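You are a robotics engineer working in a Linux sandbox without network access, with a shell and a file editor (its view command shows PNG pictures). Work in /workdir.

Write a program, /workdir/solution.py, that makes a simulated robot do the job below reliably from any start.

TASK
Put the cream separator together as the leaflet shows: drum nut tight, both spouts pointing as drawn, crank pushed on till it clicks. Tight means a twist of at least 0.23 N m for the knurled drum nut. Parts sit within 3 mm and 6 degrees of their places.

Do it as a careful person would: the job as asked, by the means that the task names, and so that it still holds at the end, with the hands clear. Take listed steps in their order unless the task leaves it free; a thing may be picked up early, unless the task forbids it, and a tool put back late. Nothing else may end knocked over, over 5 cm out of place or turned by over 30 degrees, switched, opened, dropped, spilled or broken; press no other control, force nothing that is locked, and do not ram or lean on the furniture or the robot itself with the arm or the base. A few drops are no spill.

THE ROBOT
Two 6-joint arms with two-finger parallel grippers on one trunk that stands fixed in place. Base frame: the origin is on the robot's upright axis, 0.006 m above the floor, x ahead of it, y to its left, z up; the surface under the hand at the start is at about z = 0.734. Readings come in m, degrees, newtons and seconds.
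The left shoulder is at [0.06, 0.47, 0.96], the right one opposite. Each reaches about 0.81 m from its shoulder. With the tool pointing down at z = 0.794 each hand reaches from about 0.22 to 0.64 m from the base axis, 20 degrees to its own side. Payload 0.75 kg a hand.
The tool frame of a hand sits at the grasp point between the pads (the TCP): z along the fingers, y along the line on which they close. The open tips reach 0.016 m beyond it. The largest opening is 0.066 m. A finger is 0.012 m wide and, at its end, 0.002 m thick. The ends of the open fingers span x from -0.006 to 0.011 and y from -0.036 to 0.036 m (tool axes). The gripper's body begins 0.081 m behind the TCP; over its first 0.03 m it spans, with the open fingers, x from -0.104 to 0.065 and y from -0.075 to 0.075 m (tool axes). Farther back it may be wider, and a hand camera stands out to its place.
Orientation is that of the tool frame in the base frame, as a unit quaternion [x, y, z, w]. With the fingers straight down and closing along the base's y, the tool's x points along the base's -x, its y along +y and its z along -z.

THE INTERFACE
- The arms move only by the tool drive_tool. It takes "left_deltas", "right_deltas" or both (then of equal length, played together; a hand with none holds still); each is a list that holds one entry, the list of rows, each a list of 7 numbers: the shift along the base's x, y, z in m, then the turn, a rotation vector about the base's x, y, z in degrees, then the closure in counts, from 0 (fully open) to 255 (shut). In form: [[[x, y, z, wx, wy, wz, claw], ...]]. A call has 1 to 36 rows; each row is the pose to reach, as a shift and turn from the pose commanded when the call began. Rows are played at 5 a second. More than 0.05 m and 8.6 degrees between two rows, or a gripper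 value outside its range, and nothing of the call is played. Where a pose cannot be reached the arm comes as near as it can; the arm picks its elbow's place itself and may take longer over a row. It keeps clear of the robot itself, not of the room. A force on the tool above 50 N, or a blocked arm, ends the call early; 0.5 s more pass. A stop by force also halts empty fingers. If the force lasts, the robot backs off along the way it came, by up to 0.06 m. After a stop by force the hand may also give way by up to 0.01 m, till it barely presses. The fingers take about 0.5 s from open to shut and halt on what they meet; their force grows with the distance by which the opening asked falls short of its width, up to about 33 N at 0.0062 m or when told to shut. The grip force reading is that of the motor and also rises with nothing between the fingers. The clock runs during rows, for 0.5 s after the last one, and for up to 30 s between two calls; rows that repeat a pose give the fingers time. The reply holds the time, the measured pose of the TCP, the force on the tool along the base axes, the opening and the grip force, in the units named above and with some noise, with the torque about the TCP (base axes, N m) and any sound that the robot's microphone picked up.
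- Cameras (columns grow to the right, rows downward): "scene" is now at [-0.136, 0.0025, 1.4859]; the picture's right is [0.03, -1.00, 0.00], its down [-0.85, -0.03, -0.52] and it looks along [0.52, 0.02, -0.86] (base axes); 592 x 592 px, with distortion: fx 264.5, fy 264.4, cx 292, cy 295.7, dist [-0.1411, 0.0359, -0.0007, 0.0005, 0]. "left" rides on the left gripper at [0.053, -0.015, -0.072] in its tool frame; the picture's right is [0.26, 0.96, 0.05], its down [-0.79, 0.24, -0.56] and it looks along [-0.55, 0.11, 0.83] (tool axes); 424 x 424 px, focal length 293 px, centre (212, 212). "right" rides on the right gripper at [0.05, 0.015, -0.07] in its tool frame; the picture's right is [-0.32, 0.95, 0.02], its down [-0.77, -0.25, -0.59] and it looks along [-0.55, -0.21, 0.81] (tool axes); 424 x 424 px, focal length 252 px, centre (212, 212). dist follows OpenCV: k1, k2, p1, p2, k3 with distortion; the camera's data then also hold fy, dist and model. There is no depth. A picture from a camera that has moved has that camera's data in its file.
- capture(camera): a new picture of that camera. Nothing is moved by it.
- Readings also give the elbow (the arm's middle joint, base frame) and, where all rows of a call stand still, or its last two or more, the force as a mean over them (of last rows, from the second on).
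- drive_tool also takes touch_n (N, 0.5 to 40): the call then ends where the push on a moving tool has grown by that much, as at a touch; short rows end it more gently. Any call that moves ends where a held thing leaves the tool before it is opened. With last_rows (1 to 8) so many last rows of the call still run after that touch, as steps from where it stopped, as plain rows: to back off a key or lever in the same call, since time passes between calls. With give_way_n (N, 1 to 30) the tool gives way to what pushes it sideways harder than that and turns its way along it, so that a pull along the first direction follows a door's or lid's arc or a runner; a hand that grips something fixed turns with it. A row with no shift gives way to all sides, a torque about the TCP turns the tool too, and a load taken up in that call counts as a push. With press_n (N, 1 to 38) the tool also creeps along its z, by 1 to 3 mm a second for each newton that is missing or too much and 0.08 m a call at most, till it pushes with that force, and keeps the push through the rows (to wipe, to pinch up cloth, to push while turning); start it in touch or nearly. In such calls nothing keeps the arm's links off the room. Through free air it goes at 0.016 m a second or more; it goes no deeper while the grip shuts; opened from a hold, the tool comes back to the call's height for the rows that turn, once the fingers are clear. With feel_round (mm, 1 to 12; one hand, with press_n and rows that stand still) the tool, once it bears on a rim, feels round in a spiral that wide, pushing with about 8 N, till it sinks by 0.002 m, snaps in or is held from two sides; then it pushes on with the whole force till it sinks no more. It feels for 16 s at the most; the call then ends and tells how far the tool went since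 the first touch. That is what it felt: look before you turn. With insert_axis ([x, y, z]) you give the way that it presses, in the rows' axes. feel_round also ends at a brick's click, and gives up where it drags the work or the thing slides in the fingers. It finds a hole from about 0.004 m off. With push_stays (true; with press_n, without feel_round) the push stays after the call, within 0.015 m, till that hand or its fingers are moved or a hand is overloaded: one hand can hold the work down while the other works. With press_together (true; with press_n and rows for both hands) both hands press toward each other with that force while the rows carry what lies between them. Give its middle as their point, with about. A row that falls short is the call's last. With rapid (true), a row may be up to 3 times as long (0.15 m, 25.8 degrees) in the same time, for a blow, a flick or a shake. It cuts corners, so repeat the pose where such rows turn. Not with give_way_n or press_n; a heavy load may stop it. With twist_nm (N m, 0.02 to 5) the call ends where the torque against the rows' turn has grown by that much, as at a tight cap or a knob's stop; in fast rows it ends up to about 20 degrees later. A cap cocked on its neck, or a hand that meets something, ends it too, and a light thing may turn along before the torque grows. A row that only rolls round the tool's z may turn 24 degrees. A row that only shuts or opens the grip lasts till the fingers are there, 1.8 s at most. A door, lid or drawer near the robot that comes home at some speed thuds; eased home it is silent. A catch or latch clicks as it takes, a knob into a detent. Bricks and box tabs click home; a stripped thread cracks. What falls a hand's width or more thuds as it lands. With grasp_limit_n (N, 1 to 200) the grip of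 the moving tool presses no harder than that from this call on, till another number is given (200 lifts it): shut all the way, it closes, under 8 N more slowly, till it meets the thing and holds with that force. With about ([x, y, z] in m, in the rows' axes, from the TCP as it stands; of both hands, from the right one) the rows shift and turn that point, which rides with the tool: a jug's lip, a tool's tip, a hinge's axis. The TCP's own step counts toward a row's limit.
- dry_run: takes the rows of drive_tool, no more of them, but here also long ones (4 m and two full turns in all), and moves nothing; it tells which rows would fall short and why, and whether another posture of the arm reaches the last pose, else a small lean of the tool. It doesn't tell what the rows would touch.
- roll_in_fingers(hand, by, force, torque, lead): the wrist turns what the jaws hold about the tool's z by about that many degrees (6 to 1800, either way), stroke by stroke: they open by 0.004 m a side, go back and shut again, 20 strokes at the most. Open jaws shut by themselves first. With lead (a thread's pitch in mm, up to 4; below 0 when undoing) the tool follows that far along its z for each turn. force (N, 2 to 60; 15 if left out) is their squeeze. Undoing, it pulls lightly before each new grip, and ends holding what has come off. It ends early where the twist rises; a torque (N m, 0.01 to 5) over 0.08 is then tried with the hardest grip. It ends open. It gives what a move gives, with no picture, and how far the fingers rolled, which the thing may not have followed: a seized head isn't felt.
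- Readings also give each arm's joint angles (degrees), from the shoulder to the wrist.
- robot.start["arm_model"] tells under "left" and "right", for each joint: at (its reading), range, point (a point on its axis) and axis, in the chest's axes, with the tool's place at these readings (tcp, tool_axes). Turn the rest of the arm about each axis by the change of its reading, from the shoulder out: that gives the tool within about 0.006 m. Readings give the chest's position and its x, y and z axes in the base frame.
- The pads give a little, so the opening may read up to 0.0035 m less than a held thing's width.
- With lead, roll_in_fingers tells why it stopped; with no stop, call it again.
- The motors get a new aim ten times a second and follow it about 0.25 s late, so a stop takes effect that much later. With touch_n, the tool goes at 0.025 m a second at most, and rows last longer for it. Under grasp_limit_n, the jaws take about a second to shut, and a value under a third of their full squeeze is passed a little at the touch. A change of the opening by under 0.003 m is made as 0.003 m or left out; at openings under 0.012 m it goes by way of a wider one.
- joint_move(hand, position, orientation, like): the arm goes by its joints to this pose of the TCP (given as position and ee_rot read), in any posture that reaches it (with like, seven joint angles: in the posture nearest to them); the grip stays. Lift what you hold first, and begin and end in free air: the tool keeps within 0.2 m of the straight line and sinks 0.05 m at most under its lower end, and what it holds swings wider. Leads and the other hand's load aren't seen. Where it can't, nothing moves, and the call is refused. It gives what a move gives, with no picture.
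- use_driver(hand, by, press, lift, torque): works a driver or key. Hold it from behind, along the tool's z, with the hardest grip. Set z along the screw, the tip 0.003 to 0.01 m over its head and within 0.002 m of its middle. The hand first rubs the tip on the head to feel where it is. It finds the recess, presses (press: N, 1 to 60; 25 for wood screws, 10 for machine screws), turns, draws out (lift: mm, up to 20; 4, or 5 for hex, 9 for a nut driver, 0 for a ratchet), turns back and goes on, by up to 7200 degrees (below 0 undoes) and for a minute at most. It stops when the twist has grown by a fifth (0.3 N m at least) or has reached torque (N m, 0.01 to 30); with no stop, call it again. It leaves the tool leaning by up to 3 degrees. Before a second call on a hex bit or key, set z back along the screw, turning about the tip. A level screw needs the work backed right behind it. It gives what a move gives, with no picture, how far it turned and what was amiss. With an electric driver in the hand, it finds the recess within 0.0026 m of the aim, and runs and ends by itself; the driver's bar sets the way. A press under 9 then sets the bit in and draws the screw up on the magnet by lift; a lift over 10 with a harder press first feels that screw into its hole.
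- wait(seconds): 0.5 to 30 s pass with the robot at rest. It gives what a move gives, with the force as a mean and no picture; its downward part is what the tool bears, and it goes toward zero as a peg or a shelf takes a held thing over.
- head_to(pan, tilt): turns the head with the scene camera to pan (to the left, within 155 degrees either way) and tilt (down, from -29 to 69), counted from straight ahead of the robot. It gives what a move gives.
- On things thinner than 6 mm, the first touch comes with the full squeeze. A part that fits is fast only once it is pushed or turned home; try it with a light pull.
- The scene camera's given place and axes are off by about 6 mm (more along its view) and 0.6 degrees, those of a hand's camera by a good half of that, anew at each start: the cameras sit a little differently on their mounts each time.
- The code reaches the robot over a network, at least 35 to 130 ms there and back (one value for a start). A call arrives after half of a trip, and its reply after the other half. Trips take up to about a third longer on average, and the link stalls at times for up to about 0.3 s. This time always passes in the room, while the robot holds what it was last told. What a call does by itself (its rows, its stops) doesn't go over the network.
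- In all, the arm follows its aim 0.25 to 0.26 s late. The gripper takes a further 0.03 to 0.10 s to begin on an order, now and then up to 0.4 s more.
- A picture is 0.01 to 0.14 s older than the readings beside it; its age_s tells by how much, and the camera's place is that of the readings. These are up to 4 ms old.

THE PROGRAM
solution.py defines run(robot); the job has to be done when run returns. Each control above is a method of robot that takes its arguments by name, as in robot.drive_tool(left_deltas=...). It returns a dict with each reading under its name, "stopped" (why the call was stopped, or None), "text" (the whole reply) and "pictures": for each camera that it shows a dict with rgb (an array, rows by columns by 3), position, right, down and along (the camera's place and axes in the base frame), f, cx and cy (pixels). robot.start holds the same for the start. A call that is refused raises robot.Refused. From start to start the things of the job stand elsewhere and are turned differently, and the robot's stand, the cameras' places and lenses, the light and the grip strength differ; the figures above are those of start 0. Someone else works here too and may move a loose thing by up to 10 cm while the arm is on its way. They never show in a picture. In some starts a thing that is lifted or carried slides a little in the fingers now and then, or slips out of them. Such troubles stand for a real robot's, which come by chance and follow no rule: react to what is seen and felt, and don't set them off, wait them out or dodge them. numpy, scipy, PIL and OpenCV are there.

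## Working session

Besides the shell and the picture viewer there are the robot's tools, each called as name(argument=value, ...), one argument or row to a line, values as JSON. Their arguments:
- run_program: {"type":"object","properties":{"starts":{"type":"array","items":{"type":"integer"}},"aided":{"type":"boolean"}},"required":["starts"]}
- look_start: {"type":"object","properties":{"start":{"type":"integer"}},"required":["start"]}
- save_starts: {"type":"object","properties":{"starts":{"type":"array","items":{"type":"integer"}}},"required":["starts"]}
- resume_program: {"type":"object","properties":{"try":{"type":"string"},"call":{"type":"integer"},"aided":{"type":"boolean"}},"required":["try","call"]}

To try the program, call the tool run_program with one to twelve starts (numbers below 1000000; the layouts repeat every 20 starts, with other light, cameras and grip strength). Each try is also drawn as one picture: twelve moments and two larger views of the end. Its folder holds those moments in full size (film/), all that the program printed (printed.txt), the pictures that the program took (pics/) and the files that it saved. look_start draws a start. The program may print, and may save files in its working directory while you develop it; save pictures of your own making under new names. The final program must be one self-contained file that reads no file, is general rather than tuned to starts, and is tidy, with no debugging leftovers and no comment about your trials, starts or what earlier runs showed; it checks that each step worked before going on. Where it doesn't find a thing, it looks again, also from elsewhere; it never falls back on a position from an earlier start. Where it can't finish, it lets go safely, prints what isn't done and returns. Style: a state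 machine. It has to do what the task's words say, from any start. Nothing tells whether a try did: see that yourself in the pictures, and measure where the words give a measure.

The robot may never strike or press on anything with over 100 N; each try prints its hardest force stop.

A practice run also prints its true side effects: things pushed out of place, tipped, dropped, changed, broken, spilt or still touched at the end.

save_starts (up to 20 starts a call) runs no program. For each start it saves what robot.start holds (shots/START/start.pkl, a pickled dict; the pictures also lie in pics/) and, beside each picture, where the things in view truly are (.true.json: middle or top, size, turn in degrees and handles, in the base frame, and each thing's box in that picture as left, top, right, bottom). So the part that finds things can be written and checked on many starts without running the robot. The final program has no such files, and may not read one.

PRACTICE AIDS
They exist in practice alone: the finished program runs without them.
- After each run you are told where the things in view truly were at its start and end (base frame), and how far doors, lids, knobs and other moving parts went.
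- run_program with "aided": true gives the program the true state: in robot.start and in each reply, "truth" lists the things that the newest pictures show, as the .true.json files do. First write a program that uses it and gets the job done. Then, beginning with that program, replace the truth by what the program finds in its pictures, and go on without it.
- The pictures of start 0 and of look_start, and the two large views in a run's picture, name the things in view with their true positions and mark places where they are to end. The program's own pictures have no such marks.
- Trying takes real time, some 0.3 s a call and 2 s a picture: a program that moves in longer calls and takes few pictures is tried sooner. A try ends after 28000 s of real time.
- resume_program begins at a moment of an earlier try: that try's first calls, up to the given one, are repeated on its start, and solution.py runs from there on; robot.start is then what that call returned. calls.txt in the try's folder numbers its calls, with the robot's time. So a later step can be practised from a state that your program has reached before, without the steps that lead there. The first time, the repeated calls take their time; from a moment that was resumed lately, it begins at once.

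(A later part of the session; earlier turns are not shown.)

```bash
cd /workdir && cat src/h_job*
```

```text
# ---------------------------------------------------------------- the job

STEPS = ["ring", "carrier", *["disc"] * 8, "top disc", "cover", "nut",
         *SPOUTS, "chamber", "float", "tank", "plug", "crank"]
# The parts that are easy to see are looked for first, and clear matches go before faint ones.
ROUNDS = [(["tank", *SPOUTS, "chamber", "ring", "float"], 0.5),
          *(([*STEPS, "stand"], least) for least in (0.55, 0.4, SURE))]
# Heights over the table in mm: where a part's underside ends up, and where its close fit begins.
SEATS = {"ring": (133.4, 138.4), "carrier": (138.4, 226.3), "disc": (142.8, 189.4), "top disc": (142.8, 189.4),
         "cover": (137.6, 156), "nut": (215.7, 226.3), "milk spout": (119.9, 126), "cream spout": (184.3, 190),
         "chamber": (234.4, 240.5), "float": (238.7, 245), "tank": (270.3, 276.5), "plug": (279.5, 305)}
SHAFT = (0, -74.4, 94.3), 13.6  # where the crank's hub ends up, and the shaft's length
PUSH_FITS = {"plug": 19, "crank": 11}  # over so many mm
DISC_PITCH = 4.45
BOSS = 138.4
THREAD_PITCH = 1.5
TIGHT = 0.23  # N m
TWIST = 0.3  # the same with a margin, which is given up only if the fingers keep slipping


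class Unfinished(Exception):
    """The job cannot be finished."""


class Job:
    """The state machine. Each state is a method that returns the next one."""

    def __init__(self, robot):
        self.robot = robot
        self.arms = [Arm(robot, side) for side in ("left", "right")]
        self.world = World(self.arms)
        self.planner = Planner(self.world)
        self.done, self.tries = 0, Counter()
        self.stalls = 0  # how often the nut has withstood the full twist
        self.part = self.plan = None
        self.parking = self.quitting = False
        self.source = None  # where the part in the hand came from
        self.retreat = None  # where the loaded hand goes first if a move is stopped in a close fit
        self.leaflet, self.bearings, self.dues = None, {}, {}
        self.unchecked = []  # spouts that may have been turned
        self.astray = set()  # spouts that could not be set right

    def run(self, state):
        while state:
            note(kind="state", job=self, state=state.__name__)
            try:
                state = state()
            except (Stopped, self.robot.Refused) as reason:
                print(f"{state.__name__}: {reason}")
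                state = self.recover
            except Exception as reason:  # whatever ends the job, the hands are first made safe
                print(f"Giving up: {reason}.")
                state = self.give_up

    # ---- means

    @property
    def arm(self):
        return self.plan.arm

    @property
    def goal(self):
        return self.plan.goal

    @property
    def height(self):
        """How far the part still is from its goal, along the way in."""
        return (self.part.pose.p - self.goal.pose.p) @ self.goal.out

    def count(self, what, limit):
        """Counts one more try of something in this step."""
        self.tries[what] += 1
        if self.tries[what] > limit:
            raise Unfinished(f"too many tries to {what}")
        return self.tries[what]

    def picture(self, arm):
        view = View(arm, self.robot.capture(camera=arm.side)["pictures"][arm.side])
        other = self.planner.other(arm)
        view.blank(*other.spheres(other.q, other.opening))
        return view

    def travel(self, arm, goal):
        """Moves an arm to a posture by a free way, after the other arm has made room if need be."""
        other = self.planner.other(arm)
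        in_the_way = self.planner.apart(arm, *arm.spheres(goal, WIDEST)) < 0.07
        route = None if in_the_way and not other.load else self.planner.route(arm, goal)
        if route is None and not other.load:
            away = self.planner.route(other, other.rest())
            if away and other.way(other.q, other.rest()) > 0.05:
                other.sweep(away, 0.04)
            route = self.planner.route(arm, goal)
        if route is None:
            raise Stopped("no free way")
        arm.sweep(route, 0.025 if arm.load else 0.04)
        if arm.adrift and self.planner.clearance(arm, goal) > 0.025:
            arm.reset(goal)

    def look(self, arm, part, distance, dip, avoid=()):
        """A list with a picture of the part by this hand's camera, empty if it cannot get one."""
        points = part.surface(part.solids[0].radius / 2)
        q = self.planner.viewpoint(arm, points, distance, dip, [view.pose.p for view in avoid])
        if q is None:
            return []
        if arm.way(arm.q, q) > 0.03:
            self.travel(arm, q)
        if arm.claw:
            arm.fingers(WIDEST)
        return [self.picture(arm)]

    def nearest(self, point):
        return sorted(self.arms, key=lambda arm: np.linalg.norm(arm.shoulder - point))

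    def seats(self, step, planner):
        """The goals for this step's part: the crank fits its shaft at any turn, the float may be let go a bit early."""
        world, kind = planner.world, STEPS[step]
        body, size = world.one("body"), MM * world.scale
        if kind == "crank":
            cranks = [Part(kind, Pose(body.point(SHAFT[0]), body.pose.R @ turn(Y, by)), world.scale)
                      for by in range(0, 360, 6)]
            others = [part for part in world.parts if part.kind not in ("body", "crank")]
            return [Goal(crank.pose, -body.pose.R[:, 1], SHAFT[1] * size + 0.024, SHAFT[1] * size, -np.inf)
                    for crank in cranks if planner.gaps(crank.surface(), 0.012, others).min() > 0]
        height, entry = SEATS[kind]
        height += DISC_PITCH * STEPS[:step].count("disc") if "disc" in kind else 0
        pose = body.pose @ Pose(Z * height * size, turn(Z, self.bearings.get(kind, 0)))
        highest = max(part.surface()[:, 2].max() for part in world.machine())
        top = world.table + entry * size if kind == "plug" else highest
        floors = height + np.arange(9, 30, 4) if kind == "float" else [BOSS + 1.5]
        return [Goal(pose, Z, top + 0.024 - pose.p[2], (entry - height) * size, world.table + floor * size)
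                for floor in floors]

    def foresee(self, step):
        """A planner for the room as it will be at this step."""
        planner = Planner(copy(self.world))
        parts = planner.world.parts = list(self.world.parts)
        for earlier in range(self.done, step):
            loose = [part for part in parts if part.kind == STEPS[earlier] and part.place != "machine"]
            parts.append(Part(STEPS[earlier], self.seats(earlier, planner)[0].pose, self.world.scale))
            parts[-1].place = "machine"
            if loose:
                parts.remove(loose[0])
        return planner

    def due(self, part):
        """The step at which a part is best picked up: its own, unless the growing machine would hem it in."""
        def cost(step):
            return effort(self.foresee(step).berths(part, [resting(part.pose)]))

        own = STEPS.index(part.kind)
        if part not in self.dues:
            late = cost(own)
            early = [(cost(step) + 2.5, step) for step in range(self.done, own)
                     if late > 4 and (STEPS[step] != "disc" or step == self.done)]
            self.dues[part] = min([(late, own), *early], key=lambda option: option[0])[1]
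        return self.dues[part]

    def inspect(self, views):
        """Measures how the part lies in the hand, against the machine."""
        arm, part, world = self.arm, self.part, self.world
        machine = [] if self.parking else world.machine()
        if machine:
            world.fit(views, {}, (6, 4, 3), machine)
        tool = views[0].pose @ arm.eye().inv()
        part.pose = tool @ arm.hold
        guesses = world.scatter(part, views, tool @ Pose(PADS), doubt((4, 1.5, 4), (6, 10, 6)))
        merit = world.track(part, views, doubt(5, 8), guesses, machine)
        arm.hold = arm.tool().inv() @ part.pose
        return merit

    def upright(self, height):
        """The tool's pose that holds the part square to its goal, at this height over it."""
        held, seat = self.part.pose, self.goal.pose
        R = seat.R if self.part.kind in UNROUND else between(held.axis, seat.axis) @ held.R
        pose = Pose(seat.p + self.goal.out * height, R)
        if self.part.kind == "tank" and not self.parking:  # its far edge goes in first: a catch there would not be felt
            towards, share = unit(R @ self.arm.hold.inv().p * [1, 1, 0]), np.clip(height / 0.005, 0, 1)
            pose = pose.turned(turn(np.cross(towards, Z), 4 * share)).shifted(towards * 1.2 * MM * share)
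        return self.arm.within_reach(pose @ self.arm.hold.inv(), pose.p)

    def advance(self, tool):
        """Brings the open fingers round the part."""
        if gape(self.part, self.plan.hold) < WIDEST:
            self.arm.fingers(gape(self.part, self.plan.hold))
        for distance, within in ((30, 4), (18, 1.5), (8, 2), (0, 1)):
            if not self.arm.settle(tool.shifted(self.plan.side * distance * MM), -self.plan.side, within * MM):
                raise Stopped("the fingers are held back")
        if (tool.p - self.arm.tool().p) @ self.plan.side > 2 * MM:
            self.arm.settle(tool, 0 * Z, 1.5 * MM)

    def holding(self):
        width = girth(self.part, self.plan.hold)
        return max(0.8 * MM, width - 4.5 * MM) < self.arm.opening < width + 3 * MM

    def plugged(self):
        """Whether the part is the plug and sticks in the tank, which would be lifted with it."""
        tip = self.world.one("body").local(self.part.pose.p) / MM
        return self.part.kind == "plug" and np.hypot(*tip[:2]) < 12 and SEATS["tank"][0] < tip[2] < SEATS["plug"][1] - 5

    def pinch(self):
        self.arm.fingers(0)
        if not self.holding():
            raise Stopped(f"the fingers have missed the {self.part.kind}")

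    def let_go(self, place, pose):
        """Opens the fingers, notes where the part now is, and draws the hand back."""
        arm = self.arm
        arm.load, self.retreat, self.part.place, self.part.pose = None, None, place, pose
        self.dues.pop(self.part, None)
        if self.part.kind == "plug":  # the barely opened fingers keep it from rolling away
            arm.fingers(girth(self.part, self.plan.hold) + 3 * MM)
            self.robot.wait(seconds=2)
        arm.fingers(gape(self.part, self.plan.hold))
        arm.line(self.planner.escape(arm), 0.008)
        if arm.claw:
            arm.fingers(WIDEST)

    # ---- states

    def survey(self):
        """Finds the machine, calibrates the arms on it, and then finds the table, the leaflet and the parts."""
        pan, tilt = ((0, 48), (-10, 54), (10, 42))[self.count("find the machine", 3) - 1]
        world = self.world = self.planner.world = World(self.arms)
        for arm in self.arms:
            arm.errors = np.zeros_like(arm.errors)
            arm.reset(arm.rest())
        self.robot.head_to(pan=pan, tilt=tilt)
        overview = Overview(self.robot.capture(camera="scene")["pictures"]["scene"])
        centre = np.r_[overview.body(world.table), world.table + 0.1]
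        views = []
        for arm in self.arms:
            for tool in survey_poses(arm, centre):
                arm.sweep([arm.inverse(tool)], 0.045)
                views.append(self.picture(arm))
            arm.sweep([arm.rest()], 0.045)
        if world.find_body(views, centre) < SURE:
            return self.survey
        world.bench = Part("table", overview.table(world.one("body").pose), 1.0)
        self.leaflet = overview.leaflet(world.bench.pose)
        world.room[1:] = [Part("walls", world.bench.pose, 1.0), self.leaflet]
        for view in views:
            view.locate()
        for kinds, least in ROUNDS:
            world.find(world.missing(kinds), views, *world.area(), least, ["plug"] * (least < 0.5))
            world.fit(views, {part: ON_TABLE for part in world.parts}, (6, 4, 3, 2), calibrate=True)
            for view in views:
                view.doubt = STEADY_CAMERA
        world.add_holders(views)
        return self.read_leaflet

    def read_leaflet(self):
        """Reads the spouts' bearings off the drawing, till two pictures agree."""
        self.count("read the leaflet", 3)
        leaflet, views, readings = self.leaflet, [], []
        arm = self.nearest(leaflet.point(DRAWING))[0]
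        for distance, dip in ((0.3, 45), (0.22, 35), (0.25, 55), (0.2, 40), (0.35, 40)):
            mark = Part("float", Pose(leaflet.point(DRAWING - 30 * X)), 1.0)
            for view in self.look(arm, mark, distance, dip, views):
                views.append(view)
                reading = read_drawing(view, leaflet)
                if reading is None:
                    continue
                for other in readings:
                    if abs(wrap(reading - other)).max() < 4:
                        self.bearings = dict(zip(SPOUTS, other + wrap(reading - other) / 2))
                        note(kind="bearings", a=reading, b=other)
                        return self.choose
                readings.append(reading)
        return self.read_leaflet

    def choose(self):
        """Picks the next part, the hand and the grip; where one grip won't do, by way of a spot on the table."""
        if self.unchecked and not self.quitting:
            return self.check_spout
        if self.done == len(STEPS) or self.quitting:
            return self.finish
        kind, planner = STEPS[self.done], self.planner
        attempt = self.count("place the " + kind, 16)
        parts = [part for part in self.world.parts if part.kind == kind and part.place != "machine"]
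        parts = [part for part in parts if part.place == "askew"] or sorted(parts, key=lambda part: part.pose.p[0])
        if self.world.missing(STEPS)[kind] or self.world.missing(STEPS) and not self.done and attempt == 1:
            return self.search
        for part in self.world.parts:
            for_later = part.place == "table" and part.kind != kind and part.kind in STEPS[self.done:]
            if for_later and self.due(part) <= self.done:
                self.part = part
                return self.set_aside
        self.plan, self.part = Plan(np.inf), parts[0]
        seats = self.seats(self.done, planner)
        berths = {part: (planner.berths(part, [resting(part.pose)]), planner.berths(part, seats)) for part in parts}
        for part in parts:
            plan = transfer(*berths[part], self.plan.cost - 0.5)
            if plan.arm:
                self.plan, self.part = plan, part
        sources, goals = berths[self.part]
        self.parking = False
        if self.plan.cost > 5:
            detour = planner.relay(self.part, sources, planner, goals, self.plan.cost - 2)
            if detour.arm:
                self.plan, self.parking = detour, True
        note(kind="plan", plan=self.plan)
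        if not self.plan.arm:
            raise Unfinished(f"no hand can bring the {kind} to its place")
< truncated lines 306-377 >
...l
        to_push = 0 if self.parking else PUSH_FITS.get(part.kind, 0) * MM
        drop = max(0.5 * MM, to_push, goal.floor - self.upright(0)(PAD)[:, 2].min())
        entry, hover = max(goal.entry, drop - 3 * MM), self.upright(goal.rise)
        self.retreat = hover if arm.reaches(arm.joints(hover)) else arm.tool()
        if goal.rise - entry > 0.035 and not self.parking:
            for height in np.linspace(goal.rise - 0.008, entry + 0.016, 4):
                arm.settle(self.upright(height), -goal.out, 3 * MM)
            self.inspect([self.picture(arm), self.picture(self.planner.other(arm))])
        for height, within in ((18, 4), (12, 3), (7, 2), (3, 0.7)):
            if self.height > entry + (height - 2) * MM or height < 15:
                arm.settle(self.upright(entry + height * MM), -goal.out, within * MM)
        if part.kind == "nut" and not self.parking:
            return self.engage
        heights = [entry - depth * MM for depth in (2, 7, 17, 32, 47, 62, 77) if entry - depth * MM > drop + 2 * MM]
        for height in heights + [drop] * bool(drop < entry + 2 * MM):
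            if not arm.settle(self.upright(height), -goal.out, 1.5 * MM, 0.005):
                break
        if self.height > max(drop + 3 * MM, entry - 5 * MM) and not self.parking:
            return self.retry
        return self.press if part.kind in PUSH_FITS and not self.parking else self.release

    def press(self):
        """Pushes the part home step by step, harder where it doesn't move, and steers the hand to keep it straight."""
        arm, force, aside, yielded = self.arm, 4, np.zeros(3), []
        for _ in range(60):
            before = self.height
            arm.push(self.upright(before - 0.5 * MM).shifted(aside), -self.goal.out * force)
            note(kind="press", force=round(force), at=self.world.one("body").local(self.part.pose.p) / MM, off=(arm.tool().p - self.upright(self.height).p) / MM, turn=round(arm.tool().angle(self.upright(0)), 1))
            yielded += [force] * bool(before - self.height > MM)
            bottomed = self.height < (3.5 if force > max(yielded, default=np.inf) + 1 else 0.3) * MM
            home = arm.reply.get("heard") if self.part.kind == "crank" else bottomed
            miss = self.upright(self.height).p - arm.tool().p
            slid_off = not yielded and not self.plugged() and np.linalg.norm(miss) > 4 * MM
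            aside += 0.6 * miss
            force = max(2, force + np.clip(3 - 1.2 * (before - self.height) / MM, -5, 3))
            if home or slid_off or force > 46 or np.linalg.norm(arm.reply[arm.side + "_force"]) > 46:
                break
        arm.relax()
        return self.release if home or self.plugged() else self.retry

    def retry(self):
        """Draws the part back for another try. After several, it is put back on the table to be gripped afresh."""
        if self.count(f"fit the {self.part.kind}", 11) % 4 == 0 and not self.source.entry:
            self.plan, self.parking = self.plan._replace(goal=self.source), True
        return self.lift if self.retreat else self.carry

    def release(self):
        """Opens the fingers and gets the hand clear."""
        self.let_go("table" if self.parking else "put", self.goal.pose)
        return self.choose if self.parking else self.verify

    def verify(self):
        """Measures how the part sits on the machine, with further pictures where it seems amiss."""
        part, world, seat, out = self.part, self.world, self.goal.pose, self.goal.out
        views = [self.picture(arm) for arm in self.arms]
        for arm in (None, self.planner.other(self.arm), self.arm):
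            part.pose = seat
            views += self.look(arm, part, 0.22, 35, views) if arm else []
            world.fit(views, {}, (6, 4, 3), world.machine())
            spins = {"crank": (4, 60, 4), **dict.fromkeys(SPOUTS, 4)}.get(part.kind, (4, 4, 0))
            guesses = world.scatter(part, views, seat, doubt(4, spins))
            guesses += [seat.shifted(out * height) for height in np.arange(5 * MM, self.goal.entry, 5 * MM)]
            merit = world.track(part, views, doubt(5, 8), guesses, world.machine(),
                                lambda pose: (pose.p - seat.p) @ out > -2 * MM)
            off = seat.inv() @ part.pose
            turned = off.angle(Pose()) if part.kind in SPOUTS else angle(off.R @ seat.R.T @ out, seat.R.T @ out)
            perched = part.kind in (*SPOUTS, "chamber", "tank") and angle(off.axis, Z) > 1.6
            away = np.linalg.norm(part.middle - part.at(seat).middle)
            if merit > SURE and away < 2.2 * MM and turned < 3.5 and not perched:
                print(f"The {part.kind} is in place, within {away / MM:.1f} mm and {turned:.1f} degrees.")
                part.place = "machine"
                self.done += 1
                self.tries.clear()
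                self.unchecked = [*SPOUTS] if self.done > STEPS.index("tank") else []
                return self.choose
        part.place = "lost" if merit < SURE else "thread" if part.kind == "nut" else "askew"
        return self.tighten if part.place == "thread" else self.choose

    def check_spout(self):
        """Measures where a spout points, since the work on the later parts may have turned it."""
        world, kind = self.world, self.unchecked[0]
        spout, seat = world.one(kind), self.seats(STEPS.index(kind), self.planner)[0]
        was, views = spout.pose, [self.picture(arm) for arm in self.arms]
        near, far = self.nearest(pipe(spout).middle)
        self.astray.add(kind)
        for arm in (None, near, far):
            views = self.look(arm, pipe(spout), 0.25, 30) if arm else views
            world.fit(views, {}, (6, 4, 3), world.machine())
            if world.swing(spout, views, np.arange(-45, 45, 0.5), 0.8) > 0.4:
                off, attempts = spout.pose.angle(seat.pose), self.tries[f"turn the {kind}"]
                note(kind="bearing", what=kind, off=round(heading((seat.pose.inv() @ spout.pose).R[:, 0]), 1))
                plan = self.planner.fork(spout, seat) if off > 3.5 and attempts < 3 else Plan(np.inf)
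                if plan.arm:
                    self.part, self.plan = spout, plan
                    return self.turn_spout
                if off < 6:
                    self.astray.remove(kind)
                break
            spout.pose = was
        del self.unchecked[0]
        return self.choose

    def turn_spout(self):
        """Takes the pipe loosely between the fingers, which cannot tilt the stack, and swings it round."""
        arm, spout, hold, seat = self.arm, self.part, self.plan.hold, self.goal.pose
        self.tries[f"turn the {spout.kind}"] += 1
        self.unchecked = [*SPOUTS]
        tool, wanted = spout.pose @ hold, heading((spout.pose.inv() @ seat).R[:, 0])
        self.travel(arm, arm.joints(backed(tool)))
        self.advance(tool)
        arm.fingers(girth(spout, hold) + 4 * MM)
        for by in np.linspace(0, wanted + np.sign(wanted), int(abs(wanted) / 5) + 2)[1:]:
            if not arm.settle(tool.turned(turn(Z, by), spout.pose.p), 0 * Z, 1.5 * MM, 0.003):
                raise Stopped(f"the {spout.kind} doesn't turn")
        self.let_go("machine", Pose(spout.pose.p, seat.R))
        return self.check_spout

    def engage(self):
        """Presses the nut lightly on the spindle while turning it, and feels by a pull whether the thread has taken."""
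        arm, goal = self.arm, self.goal
        for depth in (0, 3, 6):
            tool = self.upright(goal.entry - depth * MM)
            arm.line(tool, free=False)
            note(kind="miss", arm=arm, goal=tool)
        easy = [all(arm.strain(arm.joints(pose.turned(turn(Z, -by), goal.pose.p))) < 2.2
                    for pose in (tool, backed(tool))) for by in range(10, 70, 10)]
        if easy[0]:
            arm.twist(tool, goal.pose.p, 10 * (easy + [False]).index(False), 5, TWIST)
        height = self.height
        arm.push(self.upright(height + MM), Z * 4)
        note(kind="pull", at=height / MM, rose=(self.height - height) / MM)
        if self.height > height + 2 * MM:
            return self.retry
        arm.relax()
        self.let_go("thread", Pose(goal.pose.p + Z * height))
        return self.tighten

    def tighten(self):
        """Runs the nut down stroke by stroke, till it withstands the full twist, and again from a fresh grip."""
        nut, seat = self.part, self.goal.pose
        arm, stroke = self.planner.stroke(nut)
        if not arm:
            raise Unfinished("no hand can turn the nut")
        tool, span = nut.pose @ stroke[0], 10 * (len(stroke) - 1)
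        self.plan, sinks = Plan(0, arm, stroke[0], self.goal, -tool.axis), THREAD_PITCH * MM * span / 360
        self.travel(arm, arm.joints(backed(tool)))
        self.advance(tool)
        while True:
            self.count("tighten the nut", 5400 // span)
            self.pinch()
            nearly = nut.pose.p[2] - sinks < seat.p[2] + 1.5 * MM
            self.tries["turn the seated nut"] += span * nearly
            torque = np.interp(self.tries["turn the seated nut"], (1000, 1800), (TWIST, TIGHT))
            turned = arm.twist(nut.pose @ stroke[0], seat.p, span, 3 if nearly else 7, torque)
            note(kind="stroke", degrees=span, stopped=not turned, left=(nut.pose.p[2] - seat.p[2]) / MM, T=arm.reply[arm.side + "_ft_torque"][2])
            if not turned:
                break
            self.stalls *= nearly
            nut.pose.p[2] = max(seat.p[2], nut.pose.p[2] - sinks)
            arm.fingers(gape(nut, stroke[0]))
            arm.follow([arm.joints(nut.pose @ hold) for hold in stroke[-2::-1]])
            if not arm.settle(nut.pose @ stroke[0], 0 * Z, 1.5 * MM):
                raise Stopped("the fingers are held back")
        self.stalls += 1
        self.let_go("put" if self.stalls > 1 else "thread", nut.pose)
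        return self.verify if self.stalls > 1 else self.tighten

    def search(self):
        """Looks for what is missing: round where it was last seen, and by turns all over the table."""
        world, attempt = self.world, self.count("find the " + STEPS[self.done], 6)
        lost = [part for part in world.parts if part.place == "lost"]
        if lost and attempt % 2:
            mark, views = world.laid("tank", lost[0].pose.p), []
            near, far = self.nearest(mark.pose.p)
            for arm in (near, far, near):
                views += self.look(arm, mark, 0.34, 45 + 5 * attempt, views)
            world.parts.remove(lost[0])
            if not world.find([lost[0].kind], views, mark.pose.p[:2], (0.14, 0.14), 0.42):
                world.parts.append(lost[0])
            return self.choose
        views = []
        for y, x in product(np.linspace(-0.5, 0.5, 5), (-0.16, 0.02, 0.2)):
            mark = world.laid("tank", world.bench.pose([x, y, 0]))
            views += self.look(self.nearest(mark.pose.p)[0], mark, 0.34, 45 + 5 * attempt)
        world.renew(views, ROUNDS)
        return self.choose

    def recover(self):
        """After a stop: feels whether the part is still held, gets the hand clear and takes up the work again."""
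        self.count("get on after a stop", 10)
        if not self.plan:
            return self.read_leaflet if self.leaflet else self.survey
        arm, part = self.arm, self.part
        if arm.load:
            arrived = not self.parking and np.linalg.norm(part.pose.p - self.goal.pose.p) < self.goal.entry + 3 * MM
            clicked = part.kind == "crank" and arrived and arm.reply.get("heard")
            arm.fingers(0)
            if clicked or self.plugged():
                self.let_go("put", part.pose)
            elif not self.holding():
                self.let_go("lost", part.pose)
            elif part.kind == "nut" and arrived:
                self.let_go("thread", Pose(self.goal.pose.p + Z * self.height))
            else:
                return self.retry
        elif self.planner.clearance(arm, arm.q) < 0.01:
            self.let_go({"table": "lost", "askew": "put"}.get(part.place, part.place), part.pose)
        return {"put": self.verify, "thread": self.tighten}.get(part.place, self.choose)

    def give_up(self):
        """Puts what is held back where it came from; failing that, straight down."""
        again, self.quitting = self.quitting, True
        self.tries.clear()
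        if not (self.plan and self.arm and self.arm.load):
            return self.report if again else self.finish
        if not again:
            self.plan, self.parking = self.plan._replace(goal=self.source), True
            return self.lift if self.retreat else self.carry
        above = self.part.surface()[:, 2].min() - self.world.table
        with suppress(Stopped, self.robot.Refused):
            self.arm.line(self.arm.tool().shifted(-Z * above), 0.004, touch_n=10)
        return self.release

    def finish(self):
        """Takes both hands away from the work."""
        for arm in self.arms:
            self.travel(arm, arm.rest())
        return self.report

    def report(self):
        """Tells what is not done, and ends the run."""
        left = [f"{n} x {kind}" for kind, n in Counter(STEPS[self.done:]).items()]
        left += [f"pointing the {kind}" for kind in self.astray]
        print("Not done: " + ", ".join(left) if left else "The separator is put together.")


def survey_poses(arm, body):
    """The tool's poses for a first look at this arm's half of the table and at the body, all well above the work."""
    side, bearing, lowest = arm.sign, heading(body - arm.shoulder), body[2] + 0.2

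    def towards(target, bearing, dip, distance, cant=0):
        tool = arm.gaze(target, bearing, dip, distance, cant)
        for _ in range(20):
            wrist = backed(tool, arm.links[2]).p - arm.shoulder
            tool = tool.shifted(-unit(wrist * [1, 1, 0]) * max(0, np.linalg.norm(wrist) - 0.585))
            tool = tool.turned(between(tool.R @ arm.mount.R @ SIGHT, target - tool(arm.mount.p)), tool(arm.mount.p))
        return tool.shifted(Z * max(0, lowest - tool.p[2]))

    def table(x, aside, swing, dip):
        target = np.array([x, body[1] + aside * side, body[2] - 0.09])
        return towards(target, heading(target - arm.shoulder) + swing * side, dip, 0.42)

    def level(swing, lean):
        R = turn(Z, bearing + swing * side)
        return Pose(body - R @ X * 0.21 + Z * 0.2, R @ turn(Y, 180 - lean))

    return [table(0.36, 0.48, 0, 68), table(0.62, 0.46, 0, 60), table(body[0] + 0.14, 0.2, 25, 60),
            towards(body, -105 * side, 50, 0.36), table(body[0] + 0.12, 0, -25, 65),
            towards(body, bearing - 15 * side, 45, 0.32, -30 * side), towards(body, bearing, 68, 0.32),
            towards(body, bearing + 15 * side, 45, 0.32, 30 * side), level(-18, 45), level(18, 30),
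            towards(body, 0, 52, 0.36), table(0.33, 0, -20, 75), table(0.35, 0.24, -90, 70)]


def run(robot):
    job = Job(robot)
    job.run(job.survey)
```

```bash
cd /workdir && sed -n 300,382p src/h_job*
```

```text
            detour = planner.relay(self.part, sources, planner, goals, self.plan.cost - 2)
            if detour.arm:
                self.plan, self.parking = detour, True
        note(kind="plan", plan=self.plan)
        if not self.plan.arm:
            raise Unfinished(f"no hand can bring the {kind} to its place")
        return self.approach

    def set_aside(self):
        """Plans to bring a later step's part to a spot where it will still be within reach."""
        part, step = self.part, STEPS.index(self.part.kind)
        later = self.foresee(step)
        sources, goals = self.planner.berths(part, [resting(part.pose)]), later.berths(part, self.seats(step, later))
        plan = self.planner.relay(part, sources, later, goals)
        note(kind="plan", plan=plan)
        if not plan.arm:
            self.dues[part] = step
            return self.choose
        self.plan, self.parking = plan, True
        return self.approach

    def approach(self):
        """Brings the hand before the part and checks that it is still there."""
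        arm, part, world = self.arm, self.part, self.world
        if arm.claw:
            arm.fingers(WIDEST)
        self.travel(arm, arm.joints((part.pose @ self.plan.hold).shifted(self.plan.side * APPROACH)))
        if part.place == "askew":
            return self.grasp
        views, was = [self.picture(arm)], part.pose
        sigma = doubt((5, 5, 1.5), (0, 0, 4 * (part.kind in UNROUND or was.axis[2] < 0.5)))
        least = SURE if self.tries["find the " + STEPS[self.done]] > 2 else 0.45
        if world.track(part, views, sigma, world.scatter(part, views, Pose(was.p), sigma)) < least:
            part.pose, part.place = was, "lost"
            return self.search
        return self.grasp if np.linalg.norm(part.pose.p - was.p) < 0.008 else self.choose

    def grasp(self):
        """Takes hold of the part; the opening of the fingers tells whether they have it."""
        arm, part, hold = self.arm, self.part, self.plan.hold
        tool = part.pose @ hold
        self.advance(tool)
        self.pinch()
        del self.tries["find the " + STEPS[self.done]]
        self.source = resting(part.pose, self.world.table + 0.2 * MM)
        if part.place == "askew":
            self.source = self.seats(self.done, self.planner)[0]._replace(pose=part.pose)
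        arm.load, arm.hold, part.place = part, arm.tool().inv() @ part.pose, "hand"
        arm.hold.p[1] = hold.inv().p[1]
        self.retreat = tool.shifted(self.source.out * self.source.rise)
        return self.press if self.plugged() else self.lift

    def lift(self):
        """Draws the part straight out of where it is."""
        self.arm.line(self.retreat, 0.006, False)
        if np.linalg.norm(self.arm.tool().p - self.retreat.p) > 0.018:
            raise Stopped(f"the {self.part.kind} doesn't come free")
        self.retreat = None
        return self.carry

    def carry(self):
        """Brings the part before its goal."""
        arm = self.arm
        self.travel(arm, arm.joints(self.goal.pose.shifted(self.goal.out * self.goal.rise) @ self.plan.hold))
        return self.align

    def align(self):
        """Measures with both cameras how the part lies in the fingers now."""
        arm, part = self.arm, self.part
        gap, sides = part.at(part.pose.shifted(-Z * 0.04 * self.goal.out[2])), []
        for _ in range(0 if self.parking else 2 if part.kind == "tank" else 1):  # the tank fills its own hand's picture
            sides += self.look(self.planner.other(arm), gap, 0.25, 30, sides)
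        self.inspect([self.picture(arm)] + sides)
        return self.lower

    def lower(self):
        """Moves the part in, in short corrected steps; where it catches, it is lifted and aligned anew."""
        arm, part, goal = self.arm, self.part, self.goal
        to_push = 0 if self.parking else PUSH_FITS.get(part.kind, 0) * MM
        drop = max(0.5 * MM, to_push, goal.floor - self.upright(0)(PAD)[:, 2].min())
        entry, hover = max(goal.entry, drop - 3 * MM), self.upright(goal.rise)
        self.retreat = hover if arm.reaches(arm.joints(hover)) else arm.tool()
        if goal.rise - entry > 0.035 and not self.parking:
```

```bash
cd /workdir && cat src/f_plan*
```

```text
# ---------------------------------------------------------------- planning

# How a part is held, in mm of its own frame: the radius of the wall that is pinched (0: held across), the width
# between the pads, the heights between which they bear, the height of the lowest fingertip, the wall's flare,
# and how far the tips may reach beyond the part's axis.
Grip = namedtuple("Grip", "wall width band tips flare beyond", defaults=(0, 99))
GRIPS = {
    "ring": Grip(35.3, 7.3, (0, 4), -2.5),
    "carrier": Grip(0, 21.2, (19, 63), 40),
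    "disc": Grip(0, 58, (0, 3), -8.5),
    "top disc": Grip(0, 29.6, (19, 30), 19.3),
    "cover": Grip(0, 41, (68, 78), 68.8),
    "nut": Grip(0, 30.6, (0, 13), 2.5),
    "milk spout": Grip(59.6, 4.7, (50, 70), 57.5),
    "cream spout": Grip(59.6, 4.7, (26, 56), 39),
    "chamber": Grip(60.1, 3.8, (10, 42), 25),
    "float": Grip(0, 48, (0, 20.5), 10.5),
    "tank": Grip(97.9, 3, (46, 93), 70, 6),
    "plug": Grip(0, 24.2, (88, 105), 86, beyond=9.5),
    "crank": Grip(0, 7, (-6.3, 6.3), -7),
}
LEANS = (0, 15, 25, 35, 42, 49, 55, 61, 68, -30, -45, -60)
# Lean, roll and sideways shift in mm: holds for a part that cannot be got at squarely.
MAKESHIFTS = [(lean, -11 * side, 3 * side) for lean in range(33, 62, 3) for side in (1, -1)]
MAKESHIFT = 4  # what such a hold costs; it is not steady enough for a close fit
PAD = np.array(list(product(np.linspace(-6, 11.5, 15), [0], np.arange(-14, 16.1, 0.5)))) * MM
PADS = np.array([3, 0, 7]) * MM  # where the pads bear, in the tool's frame
NOTCH = 5  # degrees between neighbouring holds
APPROACH, LIFT, MARGIN = 0.055, 0.045, 0.02
STRIDES = Pose(*zip(*product(unit(list(product((0, -1, 1), (0, -1, 1), (1, 0.1)))) * 0.015,
                             [turn(Z, yaw) for yaw in (0, -6, 6)])))
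# hold: the tool in the part's frame; side: the direction from which the hand comes to the part.
Plan = namedtuple("Plan", "cost arm hold goal side", defaults=(None,) * 4)
# A place for a part, the way out of it, how far out the part hovers and its close fit begins, and the height below
# which the fingertips must not go.
Goal = namedtuple("Goal", "pose out rise entry floor")


@lru_cache(None)
def holds(kind, scale):
    """The ways to hold a part: for each its cost, the tool's poses all round the part, and whether they are alike."""
    grip, size, ways = GRIPS[kind], MM * scale, []
    stances = [(lean, 0, 0) for lean in LEANS] + MAKESHIFTS * (not grip.wall and kind not in ("disc", "crank"))
    sides = (1, -1) if grip.wall else (1,)
    for (lean, roll, aside), side, tips in product(stances, sides, {grip.tips, max(grip.tips, 0.1)}):
        tool = Pose(R=turn(Y, 180 - lean))
        tool = tool.shifted(Z * (tips * size - tool(PAD)[:, 2].min()))
        points = tool(PAD)
        bearing = points[(points[:, 2] > grip.band[0] * size) & (points[:, 2] < grip.band[1] * size)].mean(0)
        bearing[0] += np.sign(lean) * max(0, (np.sign(lean) * (points - bearing)[:, 0]).max() - grip.beyond * size)
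        tool = tool.turned(turn(X, -side * grip.flare) @ turn(tool.axis, roll), bearing)
        tool = tool.shifted([-bearing[0], side * grip.wall * size + aside * MM, 0])
        cost = 0.15 * ((lean - 10) / 35) ** 2 + 0.3 * (tips - grip.tips) + MAKESHIFT * bool(roll)
        if kind == "crank":
            ways.append((cost, beside_hub(tool, size), False))
        else:
            ways.append((cost, all_round(Z) @ tool, kind not in SPOUTS))
    if kind in SPOUTS:
        outlet = SHAPES[kind][1].frame
        place = Pose(outlet(Z * 26 * MM) * scale, between(X, outlet.axis))
        for lean, flip in product((-20, 0, 20, 35, 50), (0, 180)):
            ways.append((3.0, place @ all_round(X) @ Pose(R=turn(Y, 180 + lean) @ turn(Z, flip)) @ Pose(-PADS), False))
    return ways


def all_round(axis):
    return Pose(R=[turn(axis, degrees) for degrees in range(0, 360, NOTCH)])


def beside_hub(tool, size):
    """The tool on the crank's arm, from either face and either way round, as near the hub as the fingers allow."""
    tools = Pose(R=[turn(X, face) @ turn(Z, way) for face, way in product((0, 180), repeat=2)]) @ tool
    for k in range(4):
        x, _, z = tools[k](PAD * [1.15, 1, 1]).T
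        tools.p[k] += [(np.sqrt(np.maximum((16 * size) ** 2 - z * z, 0)) - x).max(), -18.1 * size, 0]
    return tools


def girth(part, hold):
    """The part's width between the pads."""
    by_pipe = part.kind in SPOUTS and hold(PADS)[0] > 0.075 * part.scale
    return (17 if by_pipe else GRIPS[part.kind].width) * MM * part.scale


def gape(part, hold):
    """The opening with which the fingers come to a part and leave it."""
    return min(WIDEST, girth(part, hold) + (0.009 if part.kind == "ring" else 0.014))


def backed(tool, distance=APPROACH):
    return tool.shifted(-tool.axis * distance)


def resting(pose, floor=-np.inf):
    return Goal(pose, Z, LIFT, 0, floor)


class Berth:
    """What it costs one arm to hold a part in one way at some places: a row for each place, a column for each hold.
    An entry begins as a lower bound and is refined when it matters."""

    def __init__(self, planner, part, ends, arm, way):
        self.planner, self.part, self.ends, self.arm = planner, part, ends, arm
        self.base_cost, self.hold, self.alike = way
        self.checks, self.choice = Counter(), {}

    @cached_property
    def tools(self):
        """For each place: the tool at the part, with the part drawn out, and backed off it in three directions."""
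        stations = []
        for pose, out, rise, _, floor in self.ends:
            tool = pose @ self.hold
            tips = tool.p[:, 2] + (tool.R[:, 2] @ PAD.T).min(1)
            low = tool.shifted(np.maximum(0, floor - tips)[:, None] * Z)
            up = Z - tool.R[..., 1] * tool.R[:, 2:, 1]
            backed_off = [low.shifted(unit(k * up - tool.axis) * APPROACH) for k in (0, 1, 20)]
            stations.append([low, tool.shifted(out * rise), *backed_off])
        return stations

    @cached_property
    def postures(self):
        return np.array([[self.arm.joints(tool) for tool in tools] for tools in self.tools])

    @cached_property
    def costs(self):
        strains = self.arm.strain(self.postures)
        drops = np.array([tools[0].p[:, 2] - (end.pose @ self.hold).p[:, 2]
                          for tools, end in zip(self.tools, self.ends)])
        strain = np.maximum(strains[:, :2].max(1), strains[:, 2:].min(1))
        return strain + 0.05 * self.postures[:, 0, :, 5] ** 2 + 100 * drops + self.base_cost

    def side(self, end, k):
        return unit(self.tools[end][self.choice[end, k]].p[k] - self.tools[end][0].p[k])

    def refine(self, end, k):
        """Adds, at the first call, the cost of coming near things and, at the second, that of being shut in."""
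        planner, arm, part, hold, q = self.planner, self.arm, self.part, self.hold[k], self.postures[end, :, k]
        things = planner.standing(part) + [part.at(self.ends[end].pose)]

        def crowding(postures):
            return planner.crowding(arm, postures, gape(part, hold), things)

        self.checks[end, k] += 1
        if self.checks[end, k] == 1:
            near, best = crowding(q[:2]), (np.inf, 2)
            for station, penalty in ((2, 0), (3, 0.3), (4, 0.7)):
                if penalty < best[0] and near + arm.strain(q[station]) < np.inf:
                    midway = 0.6 * q[0] + 0.4 * q[station]
                    best = min(best, (penalty + crowding([q[station]]) + crowding([midway]) / 2, station))
            self.costs[end, k] += near + best[0]
            self.choice[end, k] = best[1]
        elif not (planner.climb(arm.imagined(WIDEST), q[self.choice[end, k]])
                  and planner.climb(arm.imagined(girth(part, hold), part, hold.inv()), q[1])):
            self.costs[end, k] = np.inf

    def plans(self, goal):
        """Yields ever closer lower bounds of the cost of bringing the part from here to there, and at last the plan."""
        yield Plan(2 * self.base_cost)
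        yield Plan(goal.costs.min() + self.base_cost)
        while True:
            total = goal.costs + (self.costs.min() if self.alike else self.costs.min(0))
            end, k = np.unravel_index(total.argmin(), total.shape)
            start, j = self.costs[:, k].argmin(), k
            if self.alike:
                start, j = np.unravel_index(self.costs.argmin(), self.costs.shape)
            yield Plan(total.min())
            berth, entry = min((goal, (end, k)), (self, (start, j)), key=lambda option: option[0].checks[option[1]])
            if berth.checks[entry] == 2:
                break
            berth.refine(*entry)
        place = goal.ends[end]._replace(pose=goal.ends[end].pose @ self.hold[k] @ self.hold[j].inv())
        yield Plan(total.min(), self.arm, self.hold[j], place, self.side(start, j))


def transfer(sources, goals, limit=np.inf):
    """The cheapest way for one hand to bring a part from its berths here to its berths there."""
    for plan in merge(*(sources[way].plans(goals[way]) for way in goals), key=lambda plan: plan.cost):
        if plan.cost >= limit:
            return Plan(limit)
        if plan.arm:
            return plan


def effort(berths):
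    """The cost of the best hold at these berths."""
    return transfer(berths, berths).cost / 2


class Planner:
    """Chooses hands, grips, viewpoints and ways that keep clear of everything."""

    def __init__(self, world):
        self.world = world

    def other(self, arm):
        return self.world.arms[arm is self.world.arms[0]]

    def gaps(self, centres, radii, parts):
        gap = centres[:, 2] - self.world.table
        beyond = radii + 3.2 * MARGIN
        near = (cdist([part.pose.p for part in parts], centres) - beyond).min(1) < [REACH[part.kind] for part in parts]
        for part in (*self.world.room, *compress(parts, near)):
            gap = np.minimum(gap, part.distance(centres, beyond))
        return gap - radii

    def standing(self, but=None):
        return [part for part in self.world.parts if part.place not in ("hand", "lost") and part is not but]

    def crowding(self, arm, postures, opening, parts):
        """What it costs to come near things in these postures; infinite where something would be touched."""
        cost = 0.0
        for q in postures:
            centres, radii = arm.spheres(q, opening)
            gap = self.gaps(centres, radii, parts)
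            if gap.min() < 0:
                return np.inf
            finger = np.arange(len(radii)) < 2 * len(FINGER_SPHERES)
            near = np.maximum(0, 1 - gap / np.where(finger, 0.006 + radii / 2, 0.024)) ** 2
            cost += near[finger].max() + 4 * near[~finger].max()
        return cost

    def berths(self, part, ends):
        return {(k, arm): Berth(self, part, ends, arm, way) for k, way in enumerate(holds(part.kind, part.scale))
                for arm in self.world.arms if way[0] < MAKESHIFT or not ends[0].entry}

    def stroke(self, nut):
        """The hand that can turn the nut farthest at one go, and its holds from the first to the last, clockwise."""
        best = (0, None, [])
        for arm, (cost, hold, _) in product(self.world.arms, holds(nut.kind, nut.scale)):
            hold = hold[::10 // NOTCH]
            q, back = arm.joints(nut.pose @ hold), arm.joints(backed(nut.pose @ hold))
            strains = np.maximum(arm.strain(q), arm.strain(back))
            easy = strains < min(strains.min() + 1, 2.5)
            easy[easy] = [self.crowding(arm, [p], gape(nut, hold[0]), self.standing(nut)) < 2 for p in q[easy]]
            for first in np.flatnonzero(easy):
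                run = [first]
                while len(run) < 19 and easy[run[-1] - 1] and abs(q[run[-1] - 1] - q[run[-1]]).max() < 0.5:
                    run.append(run[-1] - 1)
                merit = (len(run) - 1) / (1 + 3 * cost) - arm.strain(q[run]).mean()
                best = max(best, (merit, arm, [hold[k] for k in run]), key=lambda option: option[0])
        return best[1:]

    def fork(self, spout, seat):
        """The best way to get a seated spout's pipe between the fingers and swing it round to this seat."""
        best = Plan(np.inf)
        place = Pose(spout.solids[1].frame(Z * 45 * MM) * spout.scale)
        for arm, roll, lean, flip in product(self.world.arms, range(-30, 31, 15), range(20, 81, 15), (0, 180)):
            hold = place @ Pose(R=turn(X, roll) @ turn(Y, 180 + lean) @ turn(Z, flip)) @ Pose(-PADS)
            cost = abs(roll) / 30
            for pose in (spout.pose, seat.pose):
                q = np.array([arm.joints(pose @ hold), arm.joints(backed(pose @ hold))])
                cost += arm.strain(q).max() + self.crowding(arm, q, WIDEST, self.standing(spout) + [spout.at(pose)])
            best = min(best, Plan(cost, arm, hold, seat, -(spout.pose @ hold).axis), key=lambda plan: plan.cost)
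        return best

    def spots(self, part):
        """Poses in which the part would stand free on the table, the handiest first."""
        world, shape = self.world, part.at(Pose()).surface(0.02)
        others, (low, high) = self.standing(part) + world.room, world.bench.solids[0].ends[:, :2]
        places = [world.bench.pose([*xy, 0])[:2]
                  for xy in product(*(np.arange(a + 0.08, b - 0.08, 0.035) for a, b in zip(low, high)))]
        places.sort(key=lambda xy: np.linalg.norm((xy - world.one("body").pose.p[:2] * [0.6, 0.5]) * [0.7, 1]))
        model = part if part.kind == "crank" and part.place == "table" else world.models(part.kind, True)[-1]
        for xy, yaw in product(places, range(0, 360, 30) if part.kind in (*UNROUND, "plug") else [0]):
            pose = Pose([*xy, model.pose.p[2]], turn(Z, yaw) @ model.pose.R)
            points = pose(shape)
            if all(other.distance(points + Z * up, 0.03).min() > 0.018
                   for up in (0, 0.06, 0.12, 0.2) for other in others):
                yield pose

    def relay(self, part, sources, later, goals, limit=np.inf):
        """The cheapest transfer to a spot on the table from which the later planner can take the part to a goal."""
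        best, tried = Plan(limit), 0
        here, there = effort(sources), effort(goals)
        for spot in self.spots(part) if here + there < limit else ():
            second = transfer(later.berths(part, [resting(spot)]), goals, best.cost - here)
            if second.arm:
                parked = self.berths(part, [resting(spot, self.world.table + 0.2 * MM)])
                first = transfer(sources, parked, best.cost - second.cost)
                best = first._replace(cost=first.cost + second.cost) if first.arm else best
            tried += best.cost < np.inf
            if tried > 20 * (best.cost - here - there):
                break
        return best

    def clearance(self, arm, q):
        centres, radii = arm.spheres(q, arm.opening)
        if arm.load:
            points = arm.load.at(arm.tool(q) @ arm.hold).surface(0.02)
            centres, radii = np.vstack([centres, points]), np.r_[radii, np.full(len(points), 0.002)]
        gap = self.gaps(centres, radii, self.standing(arm.load)).min()
        return min(gap, self.apart(arm, centres, radii) - 0.02) if arm in self.world.arms else gap

    def apart(self, arm, centres, radii):
        """The distance of these spheres from the other arm and its load."""
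        other = self.other(arm)
        theirs, sizes = other.spheres(other.q, other.opening)
        gap = (cdist(centres, theirs) - sizes).min(1)
        return ((np.minimum(gap, other.load.distance(centres, 0.2)) if other.load else gap) - radii).min()

    def escape(self, arm):
        """Where the hand goes to get clear of the work: straight back, or another way if that is barred."""
        tool = arm.tool()
        inward = unit((arm.shoulder - tool.p) * [1, 1, 0])
        options = []
        for rank, way in enumerate(unit([-tool.axis, Z - tool.axis, Z, 2 * Z + inward, inward - tool.axis, inward])):
            path = [arm.joints(tool.shifted(way * distance)) for distance in (0.006, 0.014, 0.028, APPROACH)]
            brushes = sum(max(0, -self.clearance(arm, q)) for q in path)
            options.append((brushes + rank * MM + (not arm.reaches(path)), tool.shifted(way * APPROACH)))
        return min(options, key=lambda option: option[0])[1]

    def climb(self, arm, q, wanted=2 * MARGIN):
        """Postures by which the hand gains room step by step, from q out into the open; None if it is shut in."""
        path, room = [q], self.clearance(arm, q)
        while room < wanted:
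            tool = arm.tool(path[-1])
            steps = arm.joints(Pose(tool.p + STRIDES.p, STRIDES.R @ tool.R))
            liking = 0.2 * STRIDES.p[:, 2] - MM * arm.strain(steps)
            enough, merit, gained, step = MARGIN + 3 * MM * max(0, len(path) - 6), -1, -1, q
            for k in np.argsort(-liking):
                if enough + liking[k] <= merit:
                    break
                gap = self.clearance(arm, steps[k])
                if min(gap, enough) + liking[k] > merit:
                    merit, gained, step = min(gap, enough) + liking[k], gap, steps[k]
            if gained < min(room - MM, 0.004) or len(path) > 24:
                return None
            path, room = path + [step], gained
        return path

    def route(self, arm, goal, wanted=MARGIN):
        """Postures through which the arm gets to the goal without touching anything, or None."""
        def exits(q):
            tool = arm.tool(q)
            inward = unit((arm.shoulder - tool.p) * [1, 1, 0])
            shifts = [Z * up + inward * back
                      for up, back in product((0.04, 0.12, 0.22, 0.32, 0), (0, 0.05, 0.2)) if up or back]
            shifts += [Z * up + np.cross(Z, inward) * aside for up, aside in product((0.02, 0.25), (-0.1, 0.1))]
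            moved = [arm.joints(tool.shifted(shift)) for shift in (*shifts, -0.1 * tool.axis)]
            return [p for p in moved if arm.strain(p) < np.inf and self.clearance(arm, p) > MARGIN]

        @lru_cache(None)
        def clear(i, j):
            steps = np.linspace(nodes[i], nodes[j], int(arm.way(nodes[i], nodes[j]) / 0.015) + 2)[1:-1]
            return all(self.clearance(arm, q) > MARGIN - 0.003 for q in [*steps[2::5], *steps])

        out, home = (self.climb(arm, q, wanted) or self.climb(arm, q, MARGIN) for q in (arm.q, goal))
        if not out or not home:
            return None
        nodes = [out[-1], home[-1], *exits(out[-1]), *exits(home[-1])]
        lengths = np.array([[arm.way(a, b) + 0.03 for a in nodes] for b in nodes])
        while True:
            before, chain = dijkstra(lengths, indices=1, return_predecessors=True)[1], [0]
            while chain[-1] > 1 or len(chain) == 1:
                chain.append(before[chain[-1]])
            if chain[-1] < 0:
                return self.route(arm, goal, wanted + MARGIN) if wanted < 3 * MARGIN else None
            barred = next((leg for leg in zip(chain, chain[1:]) if not clear(*sorted(leg))), None)
            if not barred:
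                return out[1:] + [nodes[k] for k in chain[1:-1]] + home[::-1]
            lengths[barred] = lengths[barred[::-1]] = 0

    def viewpoint(self, arm, points, distance, dip, avoid=()):
        """A posture from which the arm's camera sees most of the points, from elsewhere than the eyes to avoid."""
        target, other = points.mean(0), self.other(arm)
        theirs, sizes = other.spheres(other.q, other.opening)
        options = []
        for swing, steeper, farther in product(range(-60, 61, 20), (-12, 0, 12, 25), (1, 1.25, 1.6, 2.1)):
            tool = arm.gaze(target, heading(target - arm.shoulder) + swing, min(dip + steeper, 85), distance * farther)
            eye, q = tool(arm.mount.p), arm.joints(tool)
            stale = sum(max(0, 1 - angle(eye - target, old - target) / 35) for old in avoid)
            cost = arm.strain(q) + (swing / 120) ** 2 + (steeper / 40) ** 2 + 2 * (farther - 1) + 2 * stale
            options.append((cost, q, eye))
        best = (np.inf, None)
        for cost, q, eye in sorted(options, key=lambda option: option[0]):
            if cost >= best[0]:
                break
            centres, radii = arm.spheres(q, WIDEST)
            if self.clearance(arm, q) > 0.025 and self.apart(arm, centres, radii) > 0.08:
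                rays, to = unit(points - eye), theirs - eye
                hidden = ((to ** 2).sum(1) - (rays @ to.T) ** 2 < sizes ** 2).any(1)
                for part in self.standing():
                    hidden |= part.hides(points, eye)
                best = min(best, (cost + 4 * hidden.mean(), q), key=lambda option: option[0])
        return best[1]
```

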